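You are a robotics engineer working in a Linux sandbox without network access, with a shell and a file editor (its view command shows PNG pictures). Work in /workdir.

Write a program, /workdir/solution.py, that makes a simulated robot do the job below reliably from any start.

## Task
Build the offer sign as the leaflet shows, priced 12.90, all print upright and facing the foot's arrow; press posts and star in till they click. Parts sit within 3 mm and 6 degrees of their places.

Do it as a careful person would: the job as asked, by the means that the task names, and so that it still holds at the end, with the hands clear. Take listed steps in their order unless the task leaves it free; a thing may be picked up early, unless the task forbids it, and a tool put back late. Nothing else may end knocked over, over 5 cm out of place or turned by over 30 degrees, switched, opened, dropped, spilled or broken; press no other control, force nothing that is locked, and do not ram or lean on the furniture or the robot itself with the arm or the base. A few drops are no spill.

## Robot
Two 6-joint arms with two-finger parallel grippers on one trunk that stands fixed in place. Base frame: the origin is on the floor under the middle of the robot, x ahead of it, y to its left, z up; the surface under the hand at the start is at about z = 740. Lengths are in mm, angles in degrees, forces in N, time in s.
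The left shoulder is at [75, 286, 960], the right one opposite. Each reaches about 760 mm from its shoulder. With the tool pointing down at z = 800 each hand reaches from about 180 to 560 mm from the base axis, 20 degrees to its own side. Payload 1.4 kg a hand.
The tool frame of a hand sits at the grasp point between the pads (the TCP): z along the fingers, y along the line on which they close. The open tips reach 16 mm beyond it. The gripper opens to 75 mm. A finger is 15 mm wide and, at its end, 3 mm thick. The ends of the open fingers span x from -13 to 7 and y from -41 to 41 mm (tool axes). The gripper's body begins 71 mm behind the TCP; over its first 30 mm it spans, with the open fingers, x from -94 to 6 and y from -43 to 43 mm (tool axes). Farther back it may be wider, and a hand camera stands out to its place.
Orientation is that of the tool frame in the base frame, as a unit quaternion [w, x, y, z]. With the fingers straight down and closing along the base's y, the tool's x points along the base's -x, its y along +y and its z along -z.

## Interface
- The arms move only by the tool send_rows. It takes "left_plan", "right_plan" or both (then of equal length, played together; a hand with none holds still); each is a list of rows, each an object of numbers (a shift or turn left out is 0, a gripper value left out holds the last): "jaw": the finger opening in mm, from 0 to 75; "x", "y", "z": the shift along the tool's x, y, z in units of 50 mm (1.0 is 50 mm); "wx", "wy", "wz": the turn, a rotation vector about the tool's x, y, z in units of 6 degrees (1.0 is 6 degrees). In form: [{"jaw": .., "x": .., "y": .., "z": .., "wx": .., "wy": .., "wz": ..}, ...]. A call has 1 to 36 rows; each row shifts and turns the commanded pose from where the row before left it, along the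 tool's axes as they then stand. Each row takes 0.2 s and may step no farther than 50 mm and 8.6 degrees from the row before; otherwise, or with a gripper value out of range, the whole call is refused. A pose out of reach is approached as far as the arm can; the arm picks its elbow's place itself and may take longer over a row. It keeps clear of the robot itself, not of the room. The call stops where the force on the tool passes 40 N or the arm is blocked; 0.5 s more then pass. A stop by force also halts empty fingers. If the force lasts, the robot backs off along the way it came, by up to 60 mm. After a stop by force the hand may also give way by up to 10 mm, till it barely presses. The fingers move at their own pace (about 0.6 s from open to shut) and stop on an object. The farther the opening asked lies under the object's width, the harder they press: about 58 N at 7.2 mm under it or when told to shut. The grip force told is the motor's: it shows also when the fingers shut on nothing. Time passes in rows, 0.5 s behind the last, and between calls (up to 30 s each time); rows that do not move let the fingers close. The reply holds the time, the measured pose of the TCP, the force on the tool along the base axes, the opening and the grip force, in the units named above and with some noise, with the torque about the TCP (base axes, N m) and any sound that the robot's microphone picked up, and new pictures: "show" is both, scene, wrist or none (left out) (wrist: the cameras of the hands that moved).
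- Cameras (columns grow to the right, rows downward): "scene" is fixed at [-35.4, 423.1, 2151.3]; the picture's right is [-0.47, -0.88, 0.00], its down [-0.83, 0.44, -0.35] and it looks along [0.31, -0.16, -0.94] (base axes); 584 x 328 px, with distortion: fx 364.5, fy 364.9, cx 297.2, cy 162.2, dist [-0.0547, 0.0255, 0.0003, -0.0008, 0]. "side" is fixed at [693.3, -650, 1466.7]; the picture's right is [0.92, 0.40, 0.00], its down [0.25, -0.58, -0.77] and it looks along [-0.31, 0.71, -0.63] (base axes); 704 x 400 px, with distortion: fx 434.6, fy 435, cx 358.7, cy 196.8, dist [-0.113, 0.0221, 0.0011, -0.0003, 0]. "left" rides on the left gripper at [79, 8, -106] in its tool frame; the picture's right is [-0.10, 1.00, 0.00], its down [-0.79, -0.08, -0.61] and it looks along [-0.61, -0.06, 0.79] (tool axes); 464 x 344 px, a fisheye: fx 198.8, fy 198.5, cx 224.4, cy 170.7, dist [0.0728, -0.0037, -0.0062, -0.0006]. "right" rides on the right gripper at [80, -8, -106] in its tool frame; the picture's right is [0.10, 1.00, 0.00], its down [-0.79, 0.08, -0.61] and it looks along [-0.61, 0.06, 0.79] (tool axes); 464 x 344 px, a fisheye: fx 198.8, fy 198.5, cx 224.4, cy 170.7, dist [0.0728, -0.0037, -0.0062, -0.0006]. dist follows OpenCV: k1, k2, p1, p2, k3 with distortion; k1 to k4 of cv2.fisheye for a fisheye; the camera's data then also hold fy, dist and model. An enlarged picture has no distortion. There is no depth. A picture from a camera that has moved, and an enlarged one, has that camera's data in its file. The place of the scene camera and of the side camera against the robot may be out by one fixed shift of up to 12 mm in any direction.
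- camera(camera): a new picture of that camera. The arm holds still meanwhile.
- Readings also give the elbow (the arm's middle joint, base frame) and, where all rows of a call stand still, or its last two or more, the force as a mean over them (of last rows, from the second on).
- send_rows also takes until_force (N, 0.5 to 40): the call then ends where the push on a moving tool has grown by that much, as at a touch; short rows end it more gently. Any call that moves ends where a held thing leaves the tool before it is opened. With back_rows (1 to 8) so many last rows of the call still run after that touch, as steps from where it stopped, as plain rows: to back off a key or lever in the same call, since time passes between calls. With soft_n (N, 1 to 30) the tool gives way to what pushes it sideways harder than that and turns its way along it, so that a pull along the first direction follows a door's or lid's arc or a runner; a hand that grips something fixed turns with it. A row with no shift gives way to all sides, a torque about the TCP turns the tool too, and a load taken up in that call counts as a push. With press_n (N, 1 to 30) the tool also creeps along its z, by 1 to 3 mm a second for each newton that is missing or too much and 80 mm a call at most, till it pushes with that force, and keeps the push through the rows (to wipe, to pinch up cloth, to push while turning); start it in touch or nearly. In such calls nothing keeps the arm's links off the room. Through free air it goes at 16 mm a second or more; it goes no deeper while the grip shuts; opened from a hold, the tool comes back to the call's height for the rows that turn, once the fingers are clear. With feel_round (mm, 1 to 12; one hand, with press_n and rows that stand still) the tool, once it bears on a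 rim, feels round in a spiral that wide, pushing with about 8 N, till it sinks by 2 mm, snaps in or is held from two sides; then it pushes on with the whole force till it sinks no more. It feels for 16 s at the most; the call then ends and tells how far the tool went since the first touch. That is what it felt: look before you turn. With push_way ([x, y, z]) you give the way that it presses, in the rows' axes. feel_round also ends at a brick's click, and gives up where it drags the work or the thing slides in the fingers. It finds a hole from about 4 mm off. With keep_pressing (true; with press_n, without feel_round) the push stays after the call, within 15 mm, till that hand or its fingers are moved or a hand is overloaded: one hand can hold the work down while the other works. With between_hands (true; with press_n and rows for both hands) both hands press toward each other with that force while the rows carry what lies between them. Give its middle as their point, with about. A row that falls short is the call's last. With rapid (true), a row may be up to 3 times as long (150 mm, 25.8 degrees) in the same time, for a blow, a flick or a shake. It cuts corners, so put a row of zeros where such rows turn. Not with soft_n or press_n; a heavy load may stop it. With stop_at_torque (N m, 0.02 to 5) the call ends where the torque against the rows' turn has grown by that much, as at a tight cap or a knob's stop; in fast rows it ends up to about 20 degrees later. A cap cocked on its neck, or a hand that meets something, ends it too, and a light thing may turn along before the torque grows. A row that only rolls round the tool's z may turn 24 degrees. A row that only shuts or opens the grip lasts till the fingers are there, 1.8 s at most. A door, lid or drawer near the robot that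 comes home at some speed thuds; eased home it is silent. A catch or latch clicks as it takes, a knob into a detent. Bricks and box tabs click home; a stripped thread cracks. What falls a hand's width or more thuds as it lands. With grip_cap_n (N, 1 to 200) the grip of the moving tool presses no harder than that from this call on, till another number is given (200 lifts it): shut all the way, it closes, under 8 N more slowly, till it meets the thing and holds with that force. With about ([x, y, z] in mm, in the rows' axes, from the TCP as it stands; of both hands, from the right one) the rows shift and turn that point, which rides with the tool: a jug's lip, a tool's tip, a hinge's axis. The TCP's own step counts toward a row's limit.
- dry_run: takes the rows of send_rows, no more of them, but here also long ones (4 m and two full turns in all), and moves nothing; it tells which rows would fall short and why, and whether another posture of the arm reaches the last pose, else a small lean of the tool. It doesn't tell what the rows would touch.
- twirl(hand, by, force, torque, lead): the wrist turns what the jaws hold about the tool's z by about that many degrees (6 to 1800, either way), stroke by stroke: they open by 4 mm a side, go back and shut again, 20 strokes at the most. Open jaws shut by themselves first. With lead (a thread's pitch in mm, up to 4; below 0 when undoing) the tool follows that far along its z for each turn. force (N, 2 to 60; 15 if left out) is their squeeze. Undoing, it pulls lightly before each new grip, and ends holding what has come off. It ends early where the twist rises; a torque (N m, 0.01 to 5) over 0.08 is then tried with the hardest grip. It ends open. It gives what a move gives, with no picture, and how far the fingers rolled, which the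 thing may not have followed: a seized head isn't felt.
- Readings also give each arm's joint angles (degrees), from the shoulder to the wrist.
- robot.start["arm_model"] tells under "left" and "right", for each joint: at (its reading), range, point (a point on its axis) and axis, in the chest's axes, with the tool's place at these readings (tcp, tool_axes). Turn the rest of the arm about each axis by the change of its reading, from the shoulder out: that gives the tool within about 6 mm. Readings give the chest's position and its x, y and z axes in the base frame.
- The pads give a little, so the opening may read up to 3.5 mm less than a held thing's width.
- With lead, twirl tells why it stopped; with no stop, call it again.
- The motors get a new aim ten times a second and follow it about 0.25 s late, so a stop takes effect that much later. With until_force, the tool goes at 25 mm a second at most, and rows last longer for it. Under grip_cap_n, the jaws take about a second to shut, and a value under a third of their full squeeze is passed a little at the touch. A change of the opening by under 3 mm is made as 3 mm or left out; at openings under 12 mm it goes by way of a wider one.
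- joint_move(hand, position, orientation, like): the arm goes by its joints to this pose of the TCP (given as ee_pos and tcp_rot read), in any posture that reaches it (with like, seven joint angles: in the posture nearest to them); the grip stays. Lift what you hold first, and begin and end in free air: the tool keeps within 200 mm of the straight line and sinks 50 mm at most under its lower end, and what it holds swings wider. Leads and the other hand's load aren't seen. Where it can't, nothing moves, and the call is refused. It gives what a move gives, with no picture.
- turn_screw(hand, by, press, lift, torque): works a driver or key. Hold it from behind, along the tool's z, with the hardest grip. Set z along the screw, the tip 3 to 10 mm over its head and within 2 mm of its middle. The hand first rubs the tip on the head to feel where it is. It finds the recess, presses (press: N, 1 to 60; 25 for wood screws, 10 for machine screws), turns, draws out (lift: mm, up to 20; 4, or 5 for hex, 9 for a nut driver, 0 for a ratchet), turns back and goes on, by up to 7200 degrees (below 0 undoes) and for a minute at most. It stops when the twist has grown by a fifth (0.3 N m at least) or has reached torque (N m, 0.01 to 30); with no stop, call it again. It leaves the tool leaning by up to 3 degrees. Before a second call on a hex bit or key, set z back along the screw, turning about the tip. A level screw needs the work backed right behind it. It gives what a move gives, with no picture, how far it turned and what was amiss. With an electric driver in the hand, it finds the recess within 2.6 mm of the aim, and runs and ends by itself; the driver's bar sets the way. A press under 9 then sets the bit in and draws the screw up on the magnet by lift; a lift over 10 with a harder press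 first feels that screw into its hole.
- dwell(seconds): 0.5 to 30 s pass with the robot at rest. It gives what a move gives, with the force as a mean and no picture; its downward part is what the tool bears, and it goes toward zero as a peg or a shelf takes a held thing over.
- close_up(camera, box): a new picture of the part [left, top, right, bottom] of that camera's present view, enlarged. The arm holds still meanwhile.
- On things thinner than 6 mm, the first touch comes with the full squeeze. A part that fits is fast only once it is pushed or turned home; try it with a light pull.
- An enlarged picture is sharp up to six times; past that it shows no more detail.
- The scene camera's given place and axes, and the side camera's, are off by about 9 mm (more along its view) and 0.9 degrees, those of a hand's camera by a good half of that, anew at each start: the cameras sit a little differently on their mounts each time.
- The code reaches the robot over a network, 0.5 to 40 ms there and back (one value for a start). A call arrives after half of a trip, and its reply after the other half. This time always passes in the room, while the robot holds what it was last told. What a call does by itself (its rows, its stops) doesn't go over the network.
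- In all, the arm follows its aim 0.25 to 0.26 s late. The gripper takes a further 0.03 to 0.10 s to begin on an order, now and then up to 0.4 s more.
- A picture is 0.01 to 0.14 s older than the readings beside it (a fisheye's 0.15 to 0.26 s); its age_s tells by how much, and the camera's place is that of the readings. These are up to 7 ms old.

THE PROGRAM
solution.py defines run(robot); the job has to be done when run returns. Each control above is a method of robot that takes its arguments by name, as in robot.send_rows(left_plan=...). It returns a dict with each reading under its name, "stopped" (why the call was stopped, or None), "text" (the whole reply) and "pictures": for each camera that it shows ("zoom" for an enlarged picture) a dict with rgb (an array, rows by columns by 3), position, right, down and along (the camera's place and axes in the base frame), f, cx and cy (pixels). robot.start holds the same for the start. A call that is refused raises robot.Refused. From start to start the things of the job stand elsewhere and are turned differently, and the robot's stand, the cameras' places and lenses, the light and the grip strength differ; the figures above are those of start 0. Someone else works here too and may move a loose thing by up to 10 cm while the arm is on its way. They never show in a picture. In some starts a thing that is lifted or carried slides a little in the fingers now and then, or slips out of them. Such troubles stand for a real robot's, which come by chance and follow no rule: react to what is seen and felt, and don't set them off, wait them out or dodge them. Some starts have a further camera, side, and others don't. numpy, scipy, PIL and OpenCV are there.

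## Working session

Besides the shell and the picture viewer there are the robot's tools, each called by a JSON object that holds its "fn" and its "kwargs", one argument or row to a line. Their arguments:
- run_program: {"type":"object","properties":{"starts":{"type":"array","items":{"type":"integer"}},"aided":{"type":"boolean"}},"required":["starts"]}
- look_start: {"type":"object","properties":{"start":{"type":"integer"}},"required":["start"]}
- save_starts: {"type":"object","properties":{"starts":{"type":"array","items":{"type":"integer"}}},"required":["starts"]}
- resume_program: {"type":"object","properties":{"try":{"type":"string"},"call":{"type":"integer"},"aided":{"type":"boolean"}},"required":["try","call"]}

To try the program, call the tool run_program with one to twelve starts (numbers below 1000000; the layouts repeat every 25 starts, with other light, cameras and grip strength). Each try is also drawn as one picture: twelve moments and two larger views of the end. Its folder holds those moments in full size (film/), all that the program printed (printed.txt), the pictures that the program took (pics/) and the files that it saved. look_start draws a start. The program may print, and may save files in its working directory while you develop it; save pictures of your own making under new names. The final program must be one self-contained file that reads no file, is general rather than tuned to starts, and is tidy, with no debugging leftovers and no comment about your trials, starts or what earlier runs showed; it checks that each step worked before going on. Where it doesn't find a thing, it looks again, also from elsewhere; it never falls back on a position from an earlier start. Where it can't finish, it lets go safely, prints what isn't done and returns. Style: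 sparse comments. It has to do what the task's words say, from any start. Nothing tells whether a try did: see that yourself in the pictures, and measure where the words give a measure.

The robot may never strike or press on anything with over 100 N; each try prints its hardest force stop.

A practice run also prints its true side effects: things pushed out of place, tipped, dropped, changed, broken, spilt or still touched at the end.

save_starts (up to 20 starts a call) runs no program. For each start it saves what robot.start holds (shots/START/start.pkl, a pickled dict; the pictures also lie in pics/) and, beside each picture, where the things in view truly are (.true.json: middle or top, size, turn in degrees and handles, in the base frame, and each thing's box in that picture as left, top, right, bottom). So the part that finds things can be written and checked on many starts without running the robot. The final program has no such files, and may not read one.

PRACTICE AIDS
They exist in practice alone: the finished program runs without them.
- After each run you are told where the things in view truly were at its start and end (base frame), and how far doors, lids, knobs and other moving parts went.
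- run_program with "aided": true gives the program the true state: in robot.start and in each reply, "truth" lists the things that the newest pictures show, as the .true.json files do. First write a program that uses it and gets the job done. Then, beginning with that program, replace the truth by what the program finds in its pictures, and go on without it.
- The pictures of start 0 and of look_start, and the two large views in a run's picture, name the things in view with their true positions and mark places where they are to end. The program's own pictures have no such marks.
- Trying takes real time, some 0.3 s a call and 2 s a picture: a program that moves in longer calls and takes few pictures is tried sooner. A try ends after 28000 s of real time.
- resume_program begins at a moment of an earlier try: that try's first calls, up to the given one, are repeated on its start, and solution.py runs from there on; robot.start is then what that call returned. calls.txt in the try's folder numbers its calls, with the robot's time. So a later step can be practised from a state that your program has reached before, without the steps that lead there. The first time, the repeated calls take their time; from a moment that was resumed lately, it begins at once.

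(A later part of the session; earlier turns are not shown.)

```bash
cd /workdir; cat src/f_cell.py; sed -n 1,241p src/d_find.py | cut -c1-200
```

```text
# ---------------------------------------------------------------- the work place: pictures, clearance, routes

def lens_curve(lens):
    """Distances from the axis in a pinhole picture and, for each, in this camera's own."""
    k = lens['dist']
    if lens.get('model') == 'fisheye':
        t = np.linspace(0, 1.45, 300)
        return np.tan(t), t * np.polyval([k[3], k[2], k[1], k[0], 1], t ** 2)
    r = np.linspace(0, 1.2, 300)
    return r, r * np.polyval([k[1], k[0], 1], r ** 2)


def rescale(xy, source, target):
    r = np.linalg.norm(xy, axis=-1, keepdims=True) + 1e-9
    return xy / r * np.interp(r, source, target)


def zoom_box(lens, points, least):
    """The box of the camera's picture whose enlargement shows these points (in the camera's axes)."""
    xy = np.clip(points[:, :2] / np.maximum(points[:, 2:], 10), -1.5, 1.5)
    middle, half = (xy.max(0) + xy.min(0)) / 2, np.maximum(np.ptp(xy, axis=0) / 2, least)
    want = np.array([middle - half, middle + half])
    straight, bent = lens_curve(lens)
    centre, size = np.array([lens['cx'], lens['cy']]), np.array(lens['rgb'].shape[1::-1])
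    box = rescale(want, straight, bent)
    for _ in range(6):
        got = rescale(np.array(list(itertools.product(*box.T))), bent, straight)
        box = box + rescale(want, straight, bent) - rescale(np.array([got.min(0), got.max(0)]), straight, bent)
    low, high = box * lens['f'] + centre
    low = np.clip(np.floor(low), 0, size - 12)
    return [int(v) for v in (*low, *np.clip(np.ceil(high), low + 12, size))]


def around(point, radius):
    return np.asarray(point, float) + radius * np.r_[np.eye(3), -np.eye(3)]


def outline(*frames):
    return np.concatenate([apply(f.pose, np.concatenate(f.shape.corners)) for f in frames])


def box_gap(P, M, boxes):
    local = apply(inv(M), P).astype(np.float32)
    gaps = []
    for middle, half in boxes:
        x, y, z = (np.abs(local - middle.astype(np.float32)) - half.astype(np.float32)).T
        outside = np.sqrt(np.maximum(x, 0) ** 2 + np.maximum(y, 0) ** 2 + np.maximum(z, 0) ** 2)
        gaps.append(outside + np.minimum(np.maximum(np.maximum(x, y), z), 0))
    return np.min(gaps, axis=0)


def gaps(P, r, things, reach=60, floor=TABLE):
    """For each set of balls, the room between them and the table and things; the larger balls get a wider berth."""
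    points = P.reshape(-1, 3).astype(np.float32)
    gap = points[:, 2] - floor
    for thing in things:
        corners = outline(thing)
        near = np.flatnonzero(np.all((points > corners.min(0) - reach - 50) & (points < corners.max(0) + reach + 50), axis=1))
        if len(near):
            gap[near] = np.minimum(gap[near], box_gap(points[near], thing.pose, thing.shape.boxes))
    return np.minimum((gap.reshape(P.shape[:-1]) - np.where(r > 12.5, r * 1.2, r)).min(-1), reach)


def hand_gaps(poses, opening, things, least=0):
    balls = hand_beads(opening)
    balls = balls[balls[:, 3] > least]
    return gaps(spread(poses, balls), balls[:, 3], things, 15)


def apart(P, r, Q, s):
    """For each set of balls, the least gap to any of the other sets."""
    mine, theirs = [(radii > 7) | (np.arange(len(radii)) % 6 == 0) for radii in (r, s)]
    between = cdist(P[:, mine].reshape(-1, 3), Q[:, theirs].reshape(-1, 3)) - np.tile(s[theirs], len(Q))
    return (between.min(1).reshape(len(P), -1) - r[mine]).min(1) - 12


STAND = Frame('stand', np.eye(4), Shape().block(-130, 164, -500, 500, 600, 861).block(-130, 125, -400, 400, 861, 895)
              .block(-200, 10, -70, 70, 895, 1800))
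WALLS = Shape().block(0, 200, -2000, 200, 0, 2000).block(-1000, 200, 0, 200, 0, 2000)  # behind the table and at its left end
PARKS = np.array([[92, -30, 100, 82, 0, 0], [92, -30, 100, 82, 0, 90], [60, -30, 100, 82, 0, 0], [30, -30, 100, 82, 0, 0]])
LOADED_PARKS = np.array([[heading, lean, 90 - lean, 70, 0, 0] for heading in (50, 35, 20, 5, -10) for lean in (0, -15)])


class Cell:
    """The robot and what is known to stand round it."""

    def __init__(self, robot):
        self.robot, self.belief, self.things, self.table = robot, Belief(), [], None
        self.touched, self.fast = None, set()  # the thing last gripped, and the parts that have clicked in
        self.rng, self.walls = np.random.default_rng(1), Frame('walls', shift(850, 560), WALLS)
        self.left, self.right = self.arms = Arm(self, 'left'), Arm(self, 'right')
        self.lens = robot.start['pictures']['scene']
        self.camera = Frame('scene', camera_pose(self.lens))
        self.belief.loosen(self.camera, (9, 9, 12, 0.9, 0.9, 0.9))

    def call(self, name, **arguments):
        reply = getattr(self.robot, name)(**arguments)
        if 'left_ee_pos' in reply:
            for arm in self.arms:
                arm.read(reply)
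        heard = str(reply.get('heard'))
        if 'pop' in heard:
            self.fast.discard(self.touched)
        elif 'snap' in heard or 'click' in heard:
            self.fast.add(self.touched)
        return reply

    def other(self, arm):
        return self.left if arm is self.right else self.right

    def hands(self):
        return self.left.body + self.right.body

    def family(self, thing):
        return [thing] + [t for t in self.things if thing in t.chain()[1:]]

    def without(self, *things):
        return [t for t in self.things if t not in things]

    def picture(self, eye, points):
        """An enlarged view of these points, from a hand's camera or (with the cell as eye) from the scene camera."""
        box = zoom_box(eye.lens, apply(inv(eye.camera.pose), points), 0.08 if eye is self else 0.17)
        return View(self.call('close_up', camera=eye.camera.name, box=box)['pictures']['zoom'], eye.camera)

    def fit(self, jobs, tries=500):
        return Fit(self.belief, jobs, self.things + self.hands(), tries)

    def clearance(self, arm, q, opening=None, load=None, things=None, alone=False):
        """For each posture, the room round the arm and its load; alone: once the other arm is parked."""
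        P, r = arm.balls(q, opening, load)
        gap = gaps(P, r, (self.without(arm.held) if things is None else things) + [STAND, self.walls])
        upper, hand = arm.links(np.atleast_2d(q))[1], (r > 12.5) & (r < 35)
        spine = np.concatenate([spread(upper, beads((0, 0, 0), (0, 0, 180), 30)), upper[:, None, :3, 3] - [0, 0, 40]], axis=1)
        gap = np.minimum(gap, (np.linalg.norm(P[:, hand, None] - spine[:, None], axis=-1).min(2) - r[hand]).min(1) - 50)
        other = self.other(arm)
        if alone:
            return np.minimum(gap, apart(P, r, *other.balls(PARKS[0] * other.mirror, shoulder=True)))
        return np.minimum(gap, apart(*arm.balls(q, opening, load, True), *other.balls(other.q, shoulder=True)))

    def over_table(self, arm, q):
        """How far inside the table's edge a load is carried."""
        return inset(self.table, arm.links(q)[-1][..., :3, 3]) if arm.held else np.inf

    def route(self, arm, goal, opening=None, margin=22):
        """Postures that lead to the goal clear of everything, or None."""
        def space(q):
            return np.minimum(self.clearance(arm, q, opening, arm.load()), np.maximum(self.over_table(arm, q) - 50, 12))

        def distance(a, b):
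            return np.linalg.norm((a - b) * [7, 7, 5, 3, 3, 2], axis=-1)

        ends = np.array([arm.q, goal])
        tight = np.minimum(space(ends), margin) - 1.5
        if tight[1] < -6 or room(goal) < -5:
            return None

        def free(a, b):
            q = np.linspace(a, b, int(distance(a, b) / 14) + 2)
            return np.all(space(q) > np.minimum((tight[:, None] + margin / 150 * distance(q, ends[:, None])).min(0), margin))

        if free(*ends):
            return [goal]
        hands = arm.links(ends)[-1]
        raised = np.concatenate([arm.posture(shift(z=z) @ hands) for z in (30, 60, 100, 150)])
        for count in (150, 500):
            mix = self.rng.uniform(0, 1, (count, 1))
            loose = ends[0] * mix + ends[1] * (1 - mix) + self.rng.normal([0, -14, -4, -8, 0, 0], [14, 18, 18, 22, 18, 18], (count, 6))
            loose = np.clip(loose, LOW, HIGH)
            nodes = np.r_[ends, raised[room(raised) > -1], loose[space(loose) > margin]]
            cost, checked = distance(nodes[:, None], nodes) + 30, set()
            for _ in range(count):
                previous = dijkstra(cost, indices=1, return_predecessors=True)[1]
                path = [0]
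                while path[-1] not in (1, -9999):
                    path.append(previous[path[-1]])
                if path[-1] != 1:
                    break
                for a, b in zip(path, path[1:]):
                    if (a, b) not in checked and not free(nodes[a], nodes[b]):
                        cost[a, b] = cost[b, a] = 0
                        break
                    checked.add((a, b))
                else:
                    return list(nodes[path[1:]])
        return None

    def travel(self, arm, *goals, jaw=None):
        """Takes the arm to the first of these postures that it finds a way to."""
        arm.resync()
        for margin, goal in itertools.product((22, 10), goals):
            path = self.route(arm, goal, max(jaw or 0, arm.opening), margin)
            if path:
                return arm.follow(path, jaw=jaw, rest=2)
        raise Trouble(f'the {arm.side} arm found no free way')

    def glide(self, arm, G, speed=14.0, **options):
        """Moves the hand straight to a pose."""
        here = arm.hand.pose
        count = int(norm(delta(here, G)) / 8) + 1
        path = arm.posture(np.array([blend(here, G, t) for t in np.arange(1, count + 1) / count]))
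        arm.follow(np.clip(path, LOW - 2, HIGH + 2), speed, **options)

    def settle(self, arm, G, tolerance=1.0, point=(0, 0, 0), tries=8):
        """Nudges the joints until a point of the hand lies where it does at G; tells how far off it stays."""
        for attempt in range(tries + 1):
            miss = norm((apply(G, point) - apply(arm.hand.pose, point)) * [1, 1, 0.6])
            change = arm.posture(G) - arm.q
            if (miss < tolerance and np.abs(change[3:]).max() < 1.0) or attempt == tries:
                return miss
            hang = arm.hang(arm.q)
            lead = arm.lead() - hang
            slack = np.sign(change) * np.clip(0.7 * FRICTION - np.sign(change) * lead, 0, 1.2 * FRICTION)
            arm.send([arm.q + hang + np.clip(lead + 0.7 * change + slack * (np.abs(change) > 0.2), -2.5, 2.5)])

    def park(self, arm):
        goals = (LOADED_PARKS if arm.held else PARKS) * arm.mirror
        goals = [q for q in goals if self.clearance(arm, q, load=arm.load(), alone=True)[0] > 12]
        goals.sort(key=lambda q: -min(self.over_table(arm, q), 90))
        if not goals or np.abs(arm.q - goals[0]).max() > 5:
            self.travel(arm, *goals)

    def viewpoints(self, arm, points, ways, busy=None):
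        """Postures, the best first, in which the camera sees the points from about one of these directions.

        busy: postures that the other arm is going to take."""
        middle, count = (points.max(0) + points.min(0)) / 2, 12000
        ways = np.array(ways) / np.linalg.norm(ways, axis=1)[:, None]
        d = ways[self.rng.integers(len(ways), size=count)] + self.rng.normal(0, 0.5, (count, 3))
        d /= np.linalg.norm(d, axis=1)[:, None]
        stretch, askance = self.rng.uniform(1, 2.4, count), self.rng.uniform(-35, 35, count)
        side = cross(d, self.rng.normal(size=(count, 3)))
        side /= np.linalg.norm(side, axis=1)[:, None]
        C = np.tile(np.eye(4), (count, 1, 1))
        C[:, :3] = np.dstack([side, cross(side, d), -d, middle + d * stretch[:, None] * max(140, 0.7 * norm(np.ptp(points, axis=0)))])
        q = arm.posture(C @ spin(0, self.rng.uniform(-36, -12, count)) @ spin(1, askance) @ inv(arm.camera.local))
        merit = (d @ ways.T).max(1) - 0.2 * stretch - (askance / 90) ** 2 - np.abs(q - arm.q).sum(1) / 2000
        order = np.array([k for k in np.argsort(-merit) if room(q[k]) > 3 and d[k, 2] > 0.1], int)
        other, safe = self.other(arm), []
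        Q, s = other.balls(other.q if busy is None else np.vstack([other.q, busy]), load=other.load(), shoulder=True)
        while len(order) and len(safe) < 30:
            batch, order = order[:80], order[80:]
            gap = self.clearance(arm, q[batch], load=arm.load(), alone=True)
            gap = np.minimum(gap, apart(*arm.balls(q[batch], shoulder=True), Q, s))
            merit[batch] -= np.maximum(60 - gap, 0) / 100
            safe += list(batch[gap > 32])
        for k in safe:
            eye = C[k, :3, 3]
            length = np.linalg.norm(points - eye, axis=1)
            depth = cast(eye, (points - eye) / length[:, None], self.things + [other.hand, *other.fingers])[0]
            blocked = (cdist(np.linspace(eye, middle, 12), Q[0][s > 16]) - s[s > 16]).min() < 5
            merit[k] -= 0.7 * np.mean(depth < length - 25) + blocked
        return list(q[sorted(safe, key=lambda k: -merit[k])])

    def stations(self, arm):
        """Postures in which an arm holds its load well clear over the table, within the other arm's reach."""
        G = np.tile(np.eye(4), (4000, 1, 1))
        G[:, :3, :3] = Rotation.from_quat(self.rng.normal(size=(len(G), 4))).as_matrix()
        G[:, :3, 3] = self.rng.uniform((280, -220, TABLE + 110), (580, 260, TABLE + 400), (len(G), 3))
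        q = arm.posture(G)
        q = q[(room(q) > 10) & (inset(self.table, G[:, :3, 3]) > 80)]
        return q[self.clearance(arm, q, load=arm.load(), alone=True) > 35]

    def face(self, arm, points, ways, busy=None):
        """Takes the arm to a viewpoint, if it finds one."""
        for q in self.viewpoints(arm, points, ways, busy)[:3]:
            if self.route(arm, q):
                self.travel(arm, q)
                return True
        return False
# ---------------------------------------------------------------- finding things on the table

CELL = 4.0
GRID = np.stack(np.meshgrid(np.arange(0, 1100, CELL), np.arange(-720, 840, CELL), indexing='ij'), axis=-1)
RIM = 65


def inset(outline, P):
    """How far inside a convex outline points lie."""
    return -(P[..., :2] @ outline[:, :2].T + outline[:, 2]).max(-1)


class Plan:
    """Pictures redrawn as maps of the table: at a given height, from -1 (not that colour) to 1, or 0 if unseen."""

    def __init__(self, views, hands):
        self.views, self.layers, self.clear = views, {}, []
        for view in views:
            uv = np.stack(np.meshgrid(*[np.arange(0, n, 4) for n in view.size]), axis=-1)
            free = np.isinf(cast(view.camera.pose[:3, 3], view.rays(uv.reshape(-1, 2)), hands)[0])
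            free = cv2.erode(free.reshape(uv.shape[:2]).astype(np.float32), np.ones((5, 5)))
            self.clear.append(cv2.resize(free, tuple(view.size.tolist())))

    def layer(self, colour, height):
        if (colour, height) not in self.layers:
            total, seen = 0, 0
            for view, clear in zip(self.views, self.clear):
                uv, depth = view.project(np.dstack([GRID, np.full(GRID.shape[:2], TABLE + height)]))
                uv = np.clip(uv, -9, 999)
                weight = (view.inside(uv) & (depth > 20)) * sample(clear, uv)
                total, seen = total + weight * (2 * sample(view.mask(colour), uv) - 1), seen + weight
            self.layers[colour, height] = cv2.GaussianBlur((total / np.maximum(seen, 1)).astype(np.float32), (0, 0), 0.7)
        return self.layers[colour, height]

    def table(self):
        """The outline of as much of the table as is in view."""
        teal = cv2.erode((self.layer('table', 0) > 0.5).astype(np.uint8), np.ones((3, 3)))
        count, labels, stats, _ = cv2.connectedComponentsWithStats(teal)
        areas = stats[1:, cv2.CC_STAT_AREA]
        if count < 2 or areas.max() < 400:
            raise Trouble('the table is not in view')
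        hull = ConvexHull(GRID[np.isin(labels, 1 + np.flatnonzero(areas > 0.2 * areas.max()))]).equations
        return hull - [0, 0, CELL]

    def candidates(self, family, others, within=None):
        """The best poses, clear of other things, for a thing and the parts that stand in it; with their scores."""
        spots = [(colour, apply(inv(family[0].pose) @ f.pose, p)) for f in family for colour, p in f.shape.spots]
        colours = [colour for colour, _ in spots]
        weights = np.array([colours.count(c) ** -0.5 for c in colours])
        layers = [self.layer(c, round(p[2] / 10) * 10) * np.float32(w) for (c, p), w in zip(spots, weights / weights.sum())]
        places, yaws = GRID[RIM // 2:-RIM // 2, RIM // 2:-RIM // 2], np.arange(0, 360, 4)
        rows, columns = places.shape[:2]
        layers, scores = [np.pad(layer, RIM) for layer in layers], np.zeros((len(yaws), rows, columns), np.float32)
        for score, yaw in zip(scores, yaws):
            offsets = np.rint(apply(turn(z=yaw), [p for _, p in spots])[:, :2] / CELL).astype(int) + RIM + RIM // 2
            for layer, (i, j) in zip(layers, offsets):
                score += layer[i:i + rows, j:j + columns]
        scores[:, inset(self.table(), places) < 5] = -1
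        for other in others:
            scores[:, np.all(np.abs(apply(inv(other.pose), np.dstack([places, np.full((rows, columns), TABLE)]))
                                    - other.shape.boxes[0][0])[..., :2] < other.shape.boxes[0][1][:2] + 6, axis=2)] = -1
        if within:
            scores[:, np.linalg.norm(places - family[0].pose[:2, 3], axis=2) > within] = -1
        found = []
        for _ in range(4):
            k, i, j = np.unravel_index(scores.argmax(), scores.shape)
            found.append((float(scores[k, i, j]), flat(*places[i, j], yaws[k])))
            scores[np.abs(wrap(yaws - yaws[k])) < 40, max(i - 15, 0):i + 15, max(j - 15, 0):j + 15] = -1
        return found

    def find(self, family, others, within=None):
        """The candidate that colours and fitted edges bear out best, or None."""
        thing, before, best = family[0], family[0].local, (0.9, None)
        found = self.candidates(family, others, within)
        for score, thing.local in found:
            if score > max(found[0][0] - 0.4, 0.25):
                belief = Belief()
                belief.loosen(thing, (5, 5, 0, 0, 0, 2.5))
                rating = score + Fit(belief, [(view, family) for view in self.views], family, 150).support(*family)
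                if rating > best[0]:
                    best = rating, thing.local
        thing.local = before
        return best[1]


class Print:
    """How dark a face is, on a grid from its top left corner."""

    def __init__(self, corner, cell, rows):
        self.corner, self.cell, self.grid = corner, cell, np.array([[int(c) for c in row] for row in rows.split()])

    def match(self, view, M, scene=()):
        """How well a view bears out this print on a part at this pose; 1 at best."""
        (rows, columns), cell, face = self.grid.shape, self.cell, M @ self.corner
        x, z = np.meshgrid(np.arange(-1.5, columns * cell + 2), -np.arange(-1.5, rows * cell + 2))
        P, eye = apply(face, np.dstack([x, 0 * x, z])), view.camera.pose[:3, 3]
        middles = P[2 + cell // 2:-2:cell, 2 + cell // 2:-2:cell].reshape(-1, 3)
        length = np.linalg.norm(middles - eye, axis=1)
        rays = (middles - eye) / length[:, None]
        seen = (rays @ face[:3, 1] > 0.3) & view.inside(view.project(middles)[0]) & (cast(eye, rays, scene)[0] > length - 2)
        dark = -sample(view.tone, view.project(P)[0]).mean(2)
        patches = np.array([dark[i:i + rows * cell, j:j + columns * cell].reshape(rows, cell, columns, cell).mean((1, 3)).ravel()[seen]
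                            for i in range(5) for j in range(5)])
        if seen.mean() < 0.7 or np.ptp(patches, axis=1).min() < 8:
            return 0.0
        return float(np.corrcoef(self.grid.ravel()[seen], patches)[0, 1:].max())


FIGURES = {figure: Print(shift(-14, -2.5, 56), 4, rows) for figure, rows in {
    '0': '0045300 0674740 1820480 2810391 3810391 2810391 1830581 0575841 0145311',
    '1': '0026300 0589500 0419500 0008500 0007500 0007500 0007500 1558752 1344442',
    '2': '0145400 0763770 1410380 0000770 0016820 0177100 1771000 3986662 2444442',
    '5': '0455550 0974440 0940000 0856620 1653571 0000273 1310272 1664661 0144310',
    '7': '0554451 0444581 0000560 0003810 0008500 0039200 0068000 1186000 1143100',
    '9': '0156400 1874850 3910490 3810381 1643561 0143361 0210460 1554630 0244200'}.items()}
NAME_PRINT = Print(shift(-70, -2.5, 39), 5, """
    0003430344003314324231334000 0003632665347364437573555100 0013633675155044928673676000 0001502664353644434241534100
    1110000000000000000000000011 4334343332144434444424344334 3433423222133222223222222323""")
HEADER_PRINT = Print(shift(-70, -2.5, 36), 5, """
    9977786868787888888899999999 5621140316333888334344844334 2720131212023599441124911232
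    2622241114333899441131910332 5532153617233899664454944534 9888687868687999999889999999""")
CASSETTE_STRIPE = Print(shift(-42, -9, 21), 7, '999999999999 999999999999 000000000000')
RAIL_SLOT = Print(shift(-27, 9, 18) @ turn(x=-90), 3, '000000000000000000 ' * 2 + '000299999999992000 ' * 2 + '000000000000000000 ' * 2)


def read_figure(view, M):
    """The figure printed on a tile at this pose, or None."""
    match, figure = max((glyph.match(view, M), figure) for figure, glyph in FIGURES.items())
    return figure if match > 0.88 else None


# ---------------------------------------------------------------- finding a part that has fallen, however it lies

def middle_of(shape):
    corners = np.concatenate(shape.corners)
    return (corners.min(0) + corners.max(0)) / 2


@functools.cache
def filling(shape):
    """Points spread evenly through a shape, from its middle."""
    corners = np.concatenate(shape.corners)
    P = np.random.default_rng(0).uniform(corners.min(0), corners.max(0), (6000, 3))
    P = P[np.any([(P @ planes[:, :3].T + planes[:, 3]).max(1) < -0.6 for planes in shape.planes], axis=0)] - middle_of(shape)
    chosen, distance = [], np.linalg.norm(P, axis=1)
    for _ in range(70):
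        chosen.append(P[distance.argmax()])
        distance = np.minimum(distance, np.linalg.norm(P - chosen[-1], axis=1))
    return np.array(chosen)


def laid(shape, M):
    """The nearest pose in which a shape rests on the table on one of its sides."""
    up = M[2, :3] * (np.abs(M[2, :3]) == np.abs(M[2, :3]).max())
    up = M[:3, :3] @ up / norm(up)
    axis = cross(up, EZ)
    M = turn(*axis / (norm(axis) + 1e-9) * np.arccos(min(up[2], 1)) / DEG, about=apply(M, middle_of(shape))) @ M
    return shift(z=TABLE - apply(M, np.concatenate(shape.corners))[:, 2].min()) @ M


class Hull:
    """Where views show something of a shape's colour that the known things do not account for."""

    def __init__(self, shape, things, table):
        self.shape, self.table, self.sights, self.rng = shape, table, [], np.random.default_rng(0)
        self.heights = np.full(GRID.shape[:2], TABLE)
        for thing in [t for t in things if t.shape is not LEAFLET]:
            local = apply(inv(thing.pose), np.dstack([GRID, np.full(GRID.shape[:2], TABLE)]))[..., :2]
            for middle, half in thing.shape.boxes:
                under = np.all(np.abs(local - middle[:2]) < half[:2] - 0.4, axis=2)
                self.heights[under] = np.maximum(self.heights[under], apply(thing.pose, middle)[2] + half[2])

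    def add(self, view, scene):
        """Turns a view into a map from -1 (the part is not there) over 0 (it cannot be told) to 1."""
        colour, eye = self.shape.colours[0], view.camera.pose[:3, 3]
        uv = np.stack(np.meshgrid(*[np.arange(0, n, 2) for n in view.size]), axis=-1)
        rays = view.rays(uv.reshape(-1, 2))
        depth, owner, expected = cast(eye, rays, scene)
        bare = np.isinf(depth) & (inset(self.table, eye + rays * ((TABLE - eye[2]) / np.minimum(rays[:, 2:], -1e-6))) > 4)
        plain = np.array([f.shape not in (LEAFLET, NAME, HEADER, TILE, STAR) for f in scene])[owner] * expected
        behind = {name: (bare if name == 'table' else plain == COLOURS.index(name)).reshape(uv.shape[:2]).astype(np.uint8)
                  for name in ('table', 'wood', 'dark') if name != colour}
        kernel = np.ones((2 * int(view.f / 400 + 1.5) + 1,) * 2)
        if colour:
            vote = 2 * cv2.morphologyEx(view.mask(colour), cv2.MORPH_CLOSE, kernel)[::2, ::2] - 1
        else:  # bare metal mirrors whatever is round it
            vote = 1 - 2 * np.max([view.mask(name)[::2, ::2] * cv2.dilate(there, kernel) for name, there in behind.items()], axis=0)
        telling = cv2.erode(sum(behind.values()), kernel)
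        far = np.minimum(depth, 1e4) * (rays @ view.camera.pose[:3, 2])
        self.sights.append((view, np.dstack([np.minimum(vote, telling), far.reshape(uv.shape[:2])]).astype(np.float32)))

    def vote(self, P):
        total, weight = 0, 0.4
        for view, maps in self.sights:
            uv, depth = view.project(P)
            vote, far = np.moveaxis(sample(maps, np.clip(uv / 2, -9, 999)), -1, 0)
            share = view.inside(uv) * (depth > 20) * (depth < far + 3) * np.minimum(view.f / np.maximum(depth, 20), 2) ** 0.5
            total, weight = total + share * vote, weight + share
        return total / weight

    def rate(self, poses):
        return self.vote(spread(poses, filling(self.shape) + middle_of(self.shape))).mean(1)

    def seeds(self):
        """Places, far apart, where the views agree that there is something."""
        grid, under = GRID[::2, ::2], self.heights[::2, ::2]
        votes = np.max([self.vote(np.dstack([grid, under + z])) for z in (3, 12, 22, 40, 70)], axis=0)
        votes, places = cv2.GaussianBlur(np.maximum(votes, -0.1) * (inset(self.table, grid) > 0), (0, 0), 1.5), []
        while len(places) < 4:
            places.append(grid.reshape(-1, 2)[votes.argmax()])
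            votes[np.linalg.norm(grid - places[-1], axis=2) < 80] = -1
        return places

    def rest(self, place):
        """The score and pose, resting on whatever is near this place, that the views bear out best."""
        def dropped(R, xy):
            P = np.einsum('nij,kj->nki', R, filling(self.shape)) + np.c_[xy, np.zeros(len(xy))][:, None]
            cells = np.clip(np.rint((P[..., :2] - GRID[0, 0]) / CELL).astype(int), 0, np.array(self.heights.shape) - 1)
            z = (self.heights[cells[..., 0], cells[..., 1]] - P[..., 2]).max(1) + 0.7
            poses = np.tile(np.eye(4), (len(R), 1, 1))
            poses[:, :3, :3], poses[:, :3, 3] = R, np.c_[xy, z]
            return poses, self.rate(poses @ shift(*-middle)) - 0.001 * (z - TABLE)

        def turns(vectors):
            return Rotation.from_rotvec(vectors * DEG).as_matrix()

        rng, middle, count = self.rng, middle_of(self.shape), 2500
        sides = Rotation.create_group('O').as_matrix()
        tall = np.ptp(filling(self.shape) @ sides[:, 2].T, axis=0)
        R = sides[rng.choice(24, count, p=(1 / tall) / (1 / tall).sum())]
        R = turns(rng.normal(0, 20, (count, 3)) * rng.integers(2, size=(count, 1))) @ turns(rng.uniform(0, 360, (count, 1)) * EZ) @ R
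        inside = filling(self.shape)[rng.integers(70, size=count)]
        poses, scores = dropped(R, place + rng.normal(0, 6, (count, 2)) - np.einsum('nij,nj->ni', R, inside)[:, :2])
        for keep in np.geomspace(200, 10, 22).astype(int):
            best = np.argsort(-scores)[:keep]
            parents, size = poses[rng.choice(best, 400)], np.exp(rng.uniform(-1.2, 2.6, (400, 1)))
            change = rng.normal(size=(400, 3)) * size * np.where(rng.random((400, 1)) < 0.6, EZ, 1)
            flips = np.where(rng.random((400, 1, 1)) < 0.2, sides[rng.integers(24, size=400)], np.eye(3))
            more = dropped(turns(change) @ parents[:, :3, :3] @ flips, parents[:, :2, 3] + rng.normal(size=(400, 2)) * size)
            poses, scores = np.r_[poses[best], more[0]], np.r_[scores[best], more[1]]
        return float(scores.max()), poses[scores.argmax()] @ shift(*-middle)
```

```bash
cd /workdir; cat src/a_geom.py src/b_shapes.py | cut -c1-200
```

```text
"""Builds the offer sign with two soft arms, guided by edge models fitted to the hand cameras' pictures."""
import functools
import itertools
import re
from typing import NamedTuple

import cv2
import numpy as np
from scipy.ndimage import maximum_filter1d
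from scipy.sparse.csgraph import dijkstra
from scipy.spatial import ConvexHull, KDTree
from scipy.spatial.distance import cdist
from scipy.spatial.transform import Rotation


class Trouble(Exception):
    """A step did not work out."""


# ---------------------------------------------------------------- poses (mm, degrees)

DEG = np.pi / 180
EX, EY, EZ = np.eye(3)
TABLE = 740.0


def rot(v):
    return cv2.Rodrigues(np.asarray(v, float) * DEG)[0]


def rotvec(R):
    v = np.array([R[2, 1] - R[1, 2], R[0, 2] - R[2, 0], R[1, 0] - R[0, 1]]) / 2
    s, c = np.linalg.norm(v), (np.trace(R) - 1) / 2
    if s < 1e-6 and c < 0:
        return cv2.Rodrigues(np.ascontiguousarray(R))[0].ravel() / DEG
    return v * np.arctan2(s, c) / max(s, 1e-12) / DEG


def pose(p=(0, 0, 0), R=None):
    M = np.eye(4)
    M[:3, 3] = p
    if R is not None:
        M[:3, :3] = R
    return M


def shift(x=0.0, y=0.0, z=0.0):
    return pose((x, y, z))


def turn(x=0.0, y=0.0, z=0.0, about=(0, 0, 0)):
    R = rot((x, y, z))
    return pose(about - R @ np.asarray(about, float), R)


def inv(M):
    return pose(-M[:3, :3].T @ M[:3, 3], M[:3, :3].T)


def many(make, *values):
    return np.array([make(*v) for v in itertools.product(*values)])


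def spread(poses, P):
    """The points in each of the poses."""
    return P[:, :3] @ np.swapaxes(poses[..., :3, :3], -1, -2) + poses[..., None, :3, 3]


def apply(M, P):
    return np.asarray(P, float) @ M[:3, :3].T + M[:3, 3]


def nudge(d):
    return pose(d[:3], rot(d[3:]))


def delta(A, B):
    """B as seen from A: shift and rotation vector."""
    D = inv(A) @ B
    return np.r_[D[:3, 3], rotvec(D[:3, :3])]


def blend(A, B, t):
    return A @ nudge(delta(A, B) * t)


def flat(x, y, yaw, z=TABLE):
    return pose((x, y, z), rot((0, 0, yaw)))


def in_axes(R, sigmas):
    """Uncertainties along and about one frame's axes, restated for those in which that frame's turn is R."""
    return np.abs(np.kron(np.eye(2), R[:3, :3])) @ sigmas


def yaw_of(M):
    return np.arctan2(M[1, 0], M[0, 0]) / DEG


def tilt_of(M):
    return np.arccos(np.clip(M[2, 2], -1, 1)) / DEG


def wrap(a):
    return (a + 180) % 360 - 180


def norm(v):
    return float(np.linalg.norm(v))


def cross(a, b):
    return a[..., [1, 2, 0]] * b[..., [2, 0, 1]] - a[..., [2, 0, 1]] * b[..., [1, 2, 0]]


def tool(p, yaw=0.0, pitch=0.0, roll=0.0):
    """Fingers down, the camera toward -x turned by yaw; pitch leans them away from the camera's side."""
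    return pose(p, rot((0, 0, yaw)) @ rot((0, -pitch, 0)) @ rot((roll, 0, 0)) @ np.diag([-1.0, 1, -1]))


# ---------------------------------------------------------------- shapes: origin under the middle, print toward -y

def span(half, count):
    return np.linspace(-half, half, count)


class Shape:
    """Convex solids with their colours, edges to fit, boxes to keep clear of, and coloured spots to search for."""

    def __init__(self):
        self.planes, self.corners, self.colours, self.edges, self.boxes, self.spots = [], [], [], [], [], []

    def solid(self, points, colour=None):
        points = np.array(points, float)
        planes = np.unique(ConvexHull(points).equations.round(5), axis=0)
        self.planes.append(planes)
        self.corners.append(points)
        self.colours.append(colour)
        return self

    def line(self, *points, closed=False):
        points = list(points) + list(points[:1]) * closed
        self.edges += [np.array(pair, float) for pair in zip(points, points[1:])]
        return self

    def rect(self, x0, x1, y0, y1, z):
        return self.line((x0, y0, z), (x1, y0, z), (x1, y1, z), (x0, y1, z), closed=True)

    def ring(self, x, y, z, r):
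        return self.line(*[(x + r * np.cos(a), y + r * np.sin(a), z) for a in np.arange(16) * np.pi / 8], closed=True)

    def bound(self, *limits):
        limits = np.reshape(limits, (3, 2))
        self.boxes.append((limits.mean(1), np.ptp(limits, axis=1) / 2))
        return self

    def spot(self, colour, xs, ys, zs):
        self.spots += [(colour, p) for p in itertools.product(xs, ys, zs)]
        return self

    def rim(self, x, y, z):
        self.spot('table', span(x - 10, int(x / 16)), (-y, y), [z])
        return self.spot('table', (-x, x), span(y - 14, 2 + int(y / 20)), [z])

    def block(self, x0, x1, y0, y1, z0, z1, colour=None):
        return self.bound(x0, x1, y0, y1, z0, z1).solid(list(itertools.product((x0, x1), (y0, y1), (z0, z1))), colour)

    def box(self, x0, x1, y0, y1, z0, z1, colour=None, bottom=True):
        self.block(x0, x1, y0, y1, z0, z1, colour).rect(x0, x1, y0, y1, z1)
        if bottom:
            self.rect(x0, x1, y0, y1, z0)
        for x, y in itertools.product((x0, x1), (y0, y1)):
            self.line((x, y, z0), (x, y, z1))
        return self


class Frame:
    """A pose relative to a parent."""

    def __init__(self, name, local, shape=None, parent=None):
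        self.name, self.local, self.shape, self.parent = name, local, shape, parent

    @property
    def pose(self):
        return self.local if self.parent is None else self.parent.pose @ self.local

    def chain(self):
        return [self] + (self.parent.chain() if self.parent else [])

    def attach(self, parent):
        self.local = self.pose if parent is None else inv(parent.pose) @ self.pose
        self.parent = parent


SOCKET_X, SOCKET_TOP, SOCKET_FLOOR = 106.0, 34.0, 12.0
POST_TOP, PIN_TOP = 185.0, 197.0
POCKETS, POCKET_TOP = (-66.4, -24.1, 24.1, 66.4), 22.0
STAR_MIDDLE = 47.0


def foot_shape():
    s = Shape().box(-129.6, 129.6, -44.8, 44.8, 0, 11.4, 'dark')
    for x in (-SOCKET_X, SOCKET_X):
        s.box(x - 17.9, x + 17.9, -14.95, 14.95, 12, SOCKET_TOP, 'dark').rect(x - 12.35, x + 12.35, -9.4, 9.4, SOCKET_TOP)
    s.spot('dark', span(120, 8), (-35, 0, 35), [10]).spot('yellow', (-7, 7), (-25, -30), [10]).rim(142, 57, 10)
    arrow = [(0, -42.7), (26, -19.7), (-26, -19.7)]
    return s.solid([(x, y, z) for x, y in arrow for z in (11, 11.6)], 'yellow').line(*[(x, y, 11.6) for x, y in arrow], closed=True)


def post_shape():
    s = Shape().block(-5.8, 5.8, -3, 3, 0, POST_TOP).block(-12, 12, -9, 9, 0, 22).rect(-12, 12, -9, 9, 0).rect(-12, 12, -9, 9, 22)
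    for y in (-1, 1):
        s.block(-12, 12, 3 * y, 9 * y, 0, POST_TOP).rect(-12, 12, 4.55 * y, 9 * y, POST_TOP)
        for x in (-12, 12):
            s.line((x, 9 * y, 0), (x, 9 * y, POST_TOP)).line((x, 3 * y, 22), (x, 3 * y, POST_TOP - 10))
    return s.block(-3.5, 3.5, -3.5, 3.5, POST_TOP, PIN_TOP - 1).spot('white', [0], (-6, 6), [182])


def cassette_shape():
    s = Shape().box(-92, 92, -9, 9, 0, POCKET_TOP, 'dark').box(-4.2, 4.2, -4, 4, POCKET_TOP, 36.5, 'dark', bottom=False)
    for x in (-1, 1):
        s.box(87.4 * x, 99.5 * x, -2.5, 2.5, 0, 76, 'dark')
    for x in POCKETS:
        s.rect(x - 19.65, x + 19.65, -3, 3, POCKET_TOP)
    return s.spot('dark', span(90, 10), [0], [20]).spot('dark', (-93, 93), [0], (40, 50, 70)).rim(114, 23, 10)


def rail_shape():
    s = Shape().box(-120, 120, -11, 11, 0, 18, 'dark').rect(-15.5, 15.5, -3.1, 3.1, 18)
    s.spot('dark', span(114, 12), (-5, 5), [10]).rim(132, 22, 10)
    return s.ring(SOCKET_X, 0, 18, 4.7).ring(-SOCKET_X, 0, 18, 4.7)


def star_shape():
    def point(k):
        r = 26 if k % 2 else 34
        return r * np.sin(k * np.pi / 12), STAR_MIDDLE + r * np.cos(k * np.pi / 12)

    s = Shape().block(-15, 15, -2.5, 2.5, 0, STAR_MIDDLE, 'orange').bound(-32, 32, -2.5, 2.5, 20, 80)
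    for corners in [range(1, 24, 2)] + [(k - 1, k, k + 1) for k in range(0, 24, 2)]:
        s.solid([(x, y, z) for x, z in map(point, corners) for y in (-2.5, 2.5)], 'orange')
    outline = [point(k) for k in range(-10, 11)] + [(15, 17), (15, 0), (-15, 0), (-15, 17)]
    for y in (-2.5, 2.5):
        s.line(*[(x, y, z) for x, z in outline[:-4]]).line(*[(x, y, z) for x, z in outline[-4:]])
    return s.spot('orange', (-20, 0, 20), [0], (32, 62))


def plate_shape(length, height, colour):
    s = Shape().box(-length / 2, length / 2, -2.5, 2.5, 0, height, colour)
    return s if colour == 'white' else s.spot(colour, span(length / 2 - 8, 2 + length // 30), [0], [height - 10])


def block_shape(length, width, height):
    s = Shape().box(-length / 2, length / 2, -width / 2, width / 2, 0, height, 'wood')
    s.spot('wood', span(length / 2 - 8, 7), span(width / 2 - 8, 4), [height])
    return s.rim(length / 2 + 14, width / 2 + 14, 10)


def leaflet_shape():
    face = [(-210, 0, 0), (210, 0, 0), (210, 148, 257), (-210, 148, 257)]
    s = Shape().solid(face + [(x, y + 1, z) for x, y, z in face], 'white').line(*face, closed=True)
    for z in range(0, 257, 32):
        s.bound(-210, 210, 0.577 * z, 260, 0, min(z + 32, 257))
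    for z in (10, 100, 180, 240):
        s.spot('white', (-200, 200) if z > 10 else span(200, 8), [0.577 * z], [z])
    s.spot('dark', (60, 100, 150, 180), [23], [40]).spot('table', span(200, 9), [-15], [0])
    return s.spot('table', (-225, 225), (0, 30), [0])


def finger_shape(side):
    """In the tool's axes, with the pad at y = 0."""
    def points(*P):
        return [(x, y * side, z) for x, y, z in P]

    a, b, c, d = (5, 0, 16), (5, 2.8, 16), (-7.3, 0, 16), (-7.3, 2.8, 16)
    kink, outer, inner, bend = (5, 7.3, -10.1), (5.5, 23.6, -50), (5, 3.2, -50), (5, 0, -10.1)
    heel, fin = (-25.9, 0, -10.1), (-45.4, 2.2, -25)
    s = Shape().solid(points(a, b, c, d, kink, bend, heel, (-25.9, 6.3, -10.1)), 'dark')
    s.solid(points(kink, bend, heel, (-25.9, 6.3, -10.1), fin, outer, inner, (-45.4, 4.2, -50), (-45.4, 21.6, -50)), 'dark')
    return s.line(*points(outer, kink, b, a, bend)).line(*points(a, c, heel, fin)).line(*points(b, d, c))


FOOT, POST, CASSETTE, RAIL, STAR = foot_shape(), post_shape(), cassette_shape(), rail_shape(), star_shape()
NAME, HEADER, TILE = plate_shape(199, 42, 'white'), plate_shape(199, 42, 'red'), plate_shape(38, 64, 'yellow')
POST_BLOCK, SLAT_BLOCK, TILE_BLOCK = block_shape(150, 70, 34), block_shape(230, 150, 20), block_shape(210, 105, 22)
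LEAFLET = leaflet_shape()
FINGERS = finger_shape(1), finger_shape(-1)
PALM = Shape().block(-60, 16, -62, 62, -95, -52, 'dark').block(-75, 0, -38, 38, -180, -95, 'dark')
LIMBS = (Shape().block(-45, 45, -45, 45, -45, 305), Shape().block(-100, -5, -42, 42, -20, 285),
         Shape().block(-88, 45, -42, 42, -15, 112))
```

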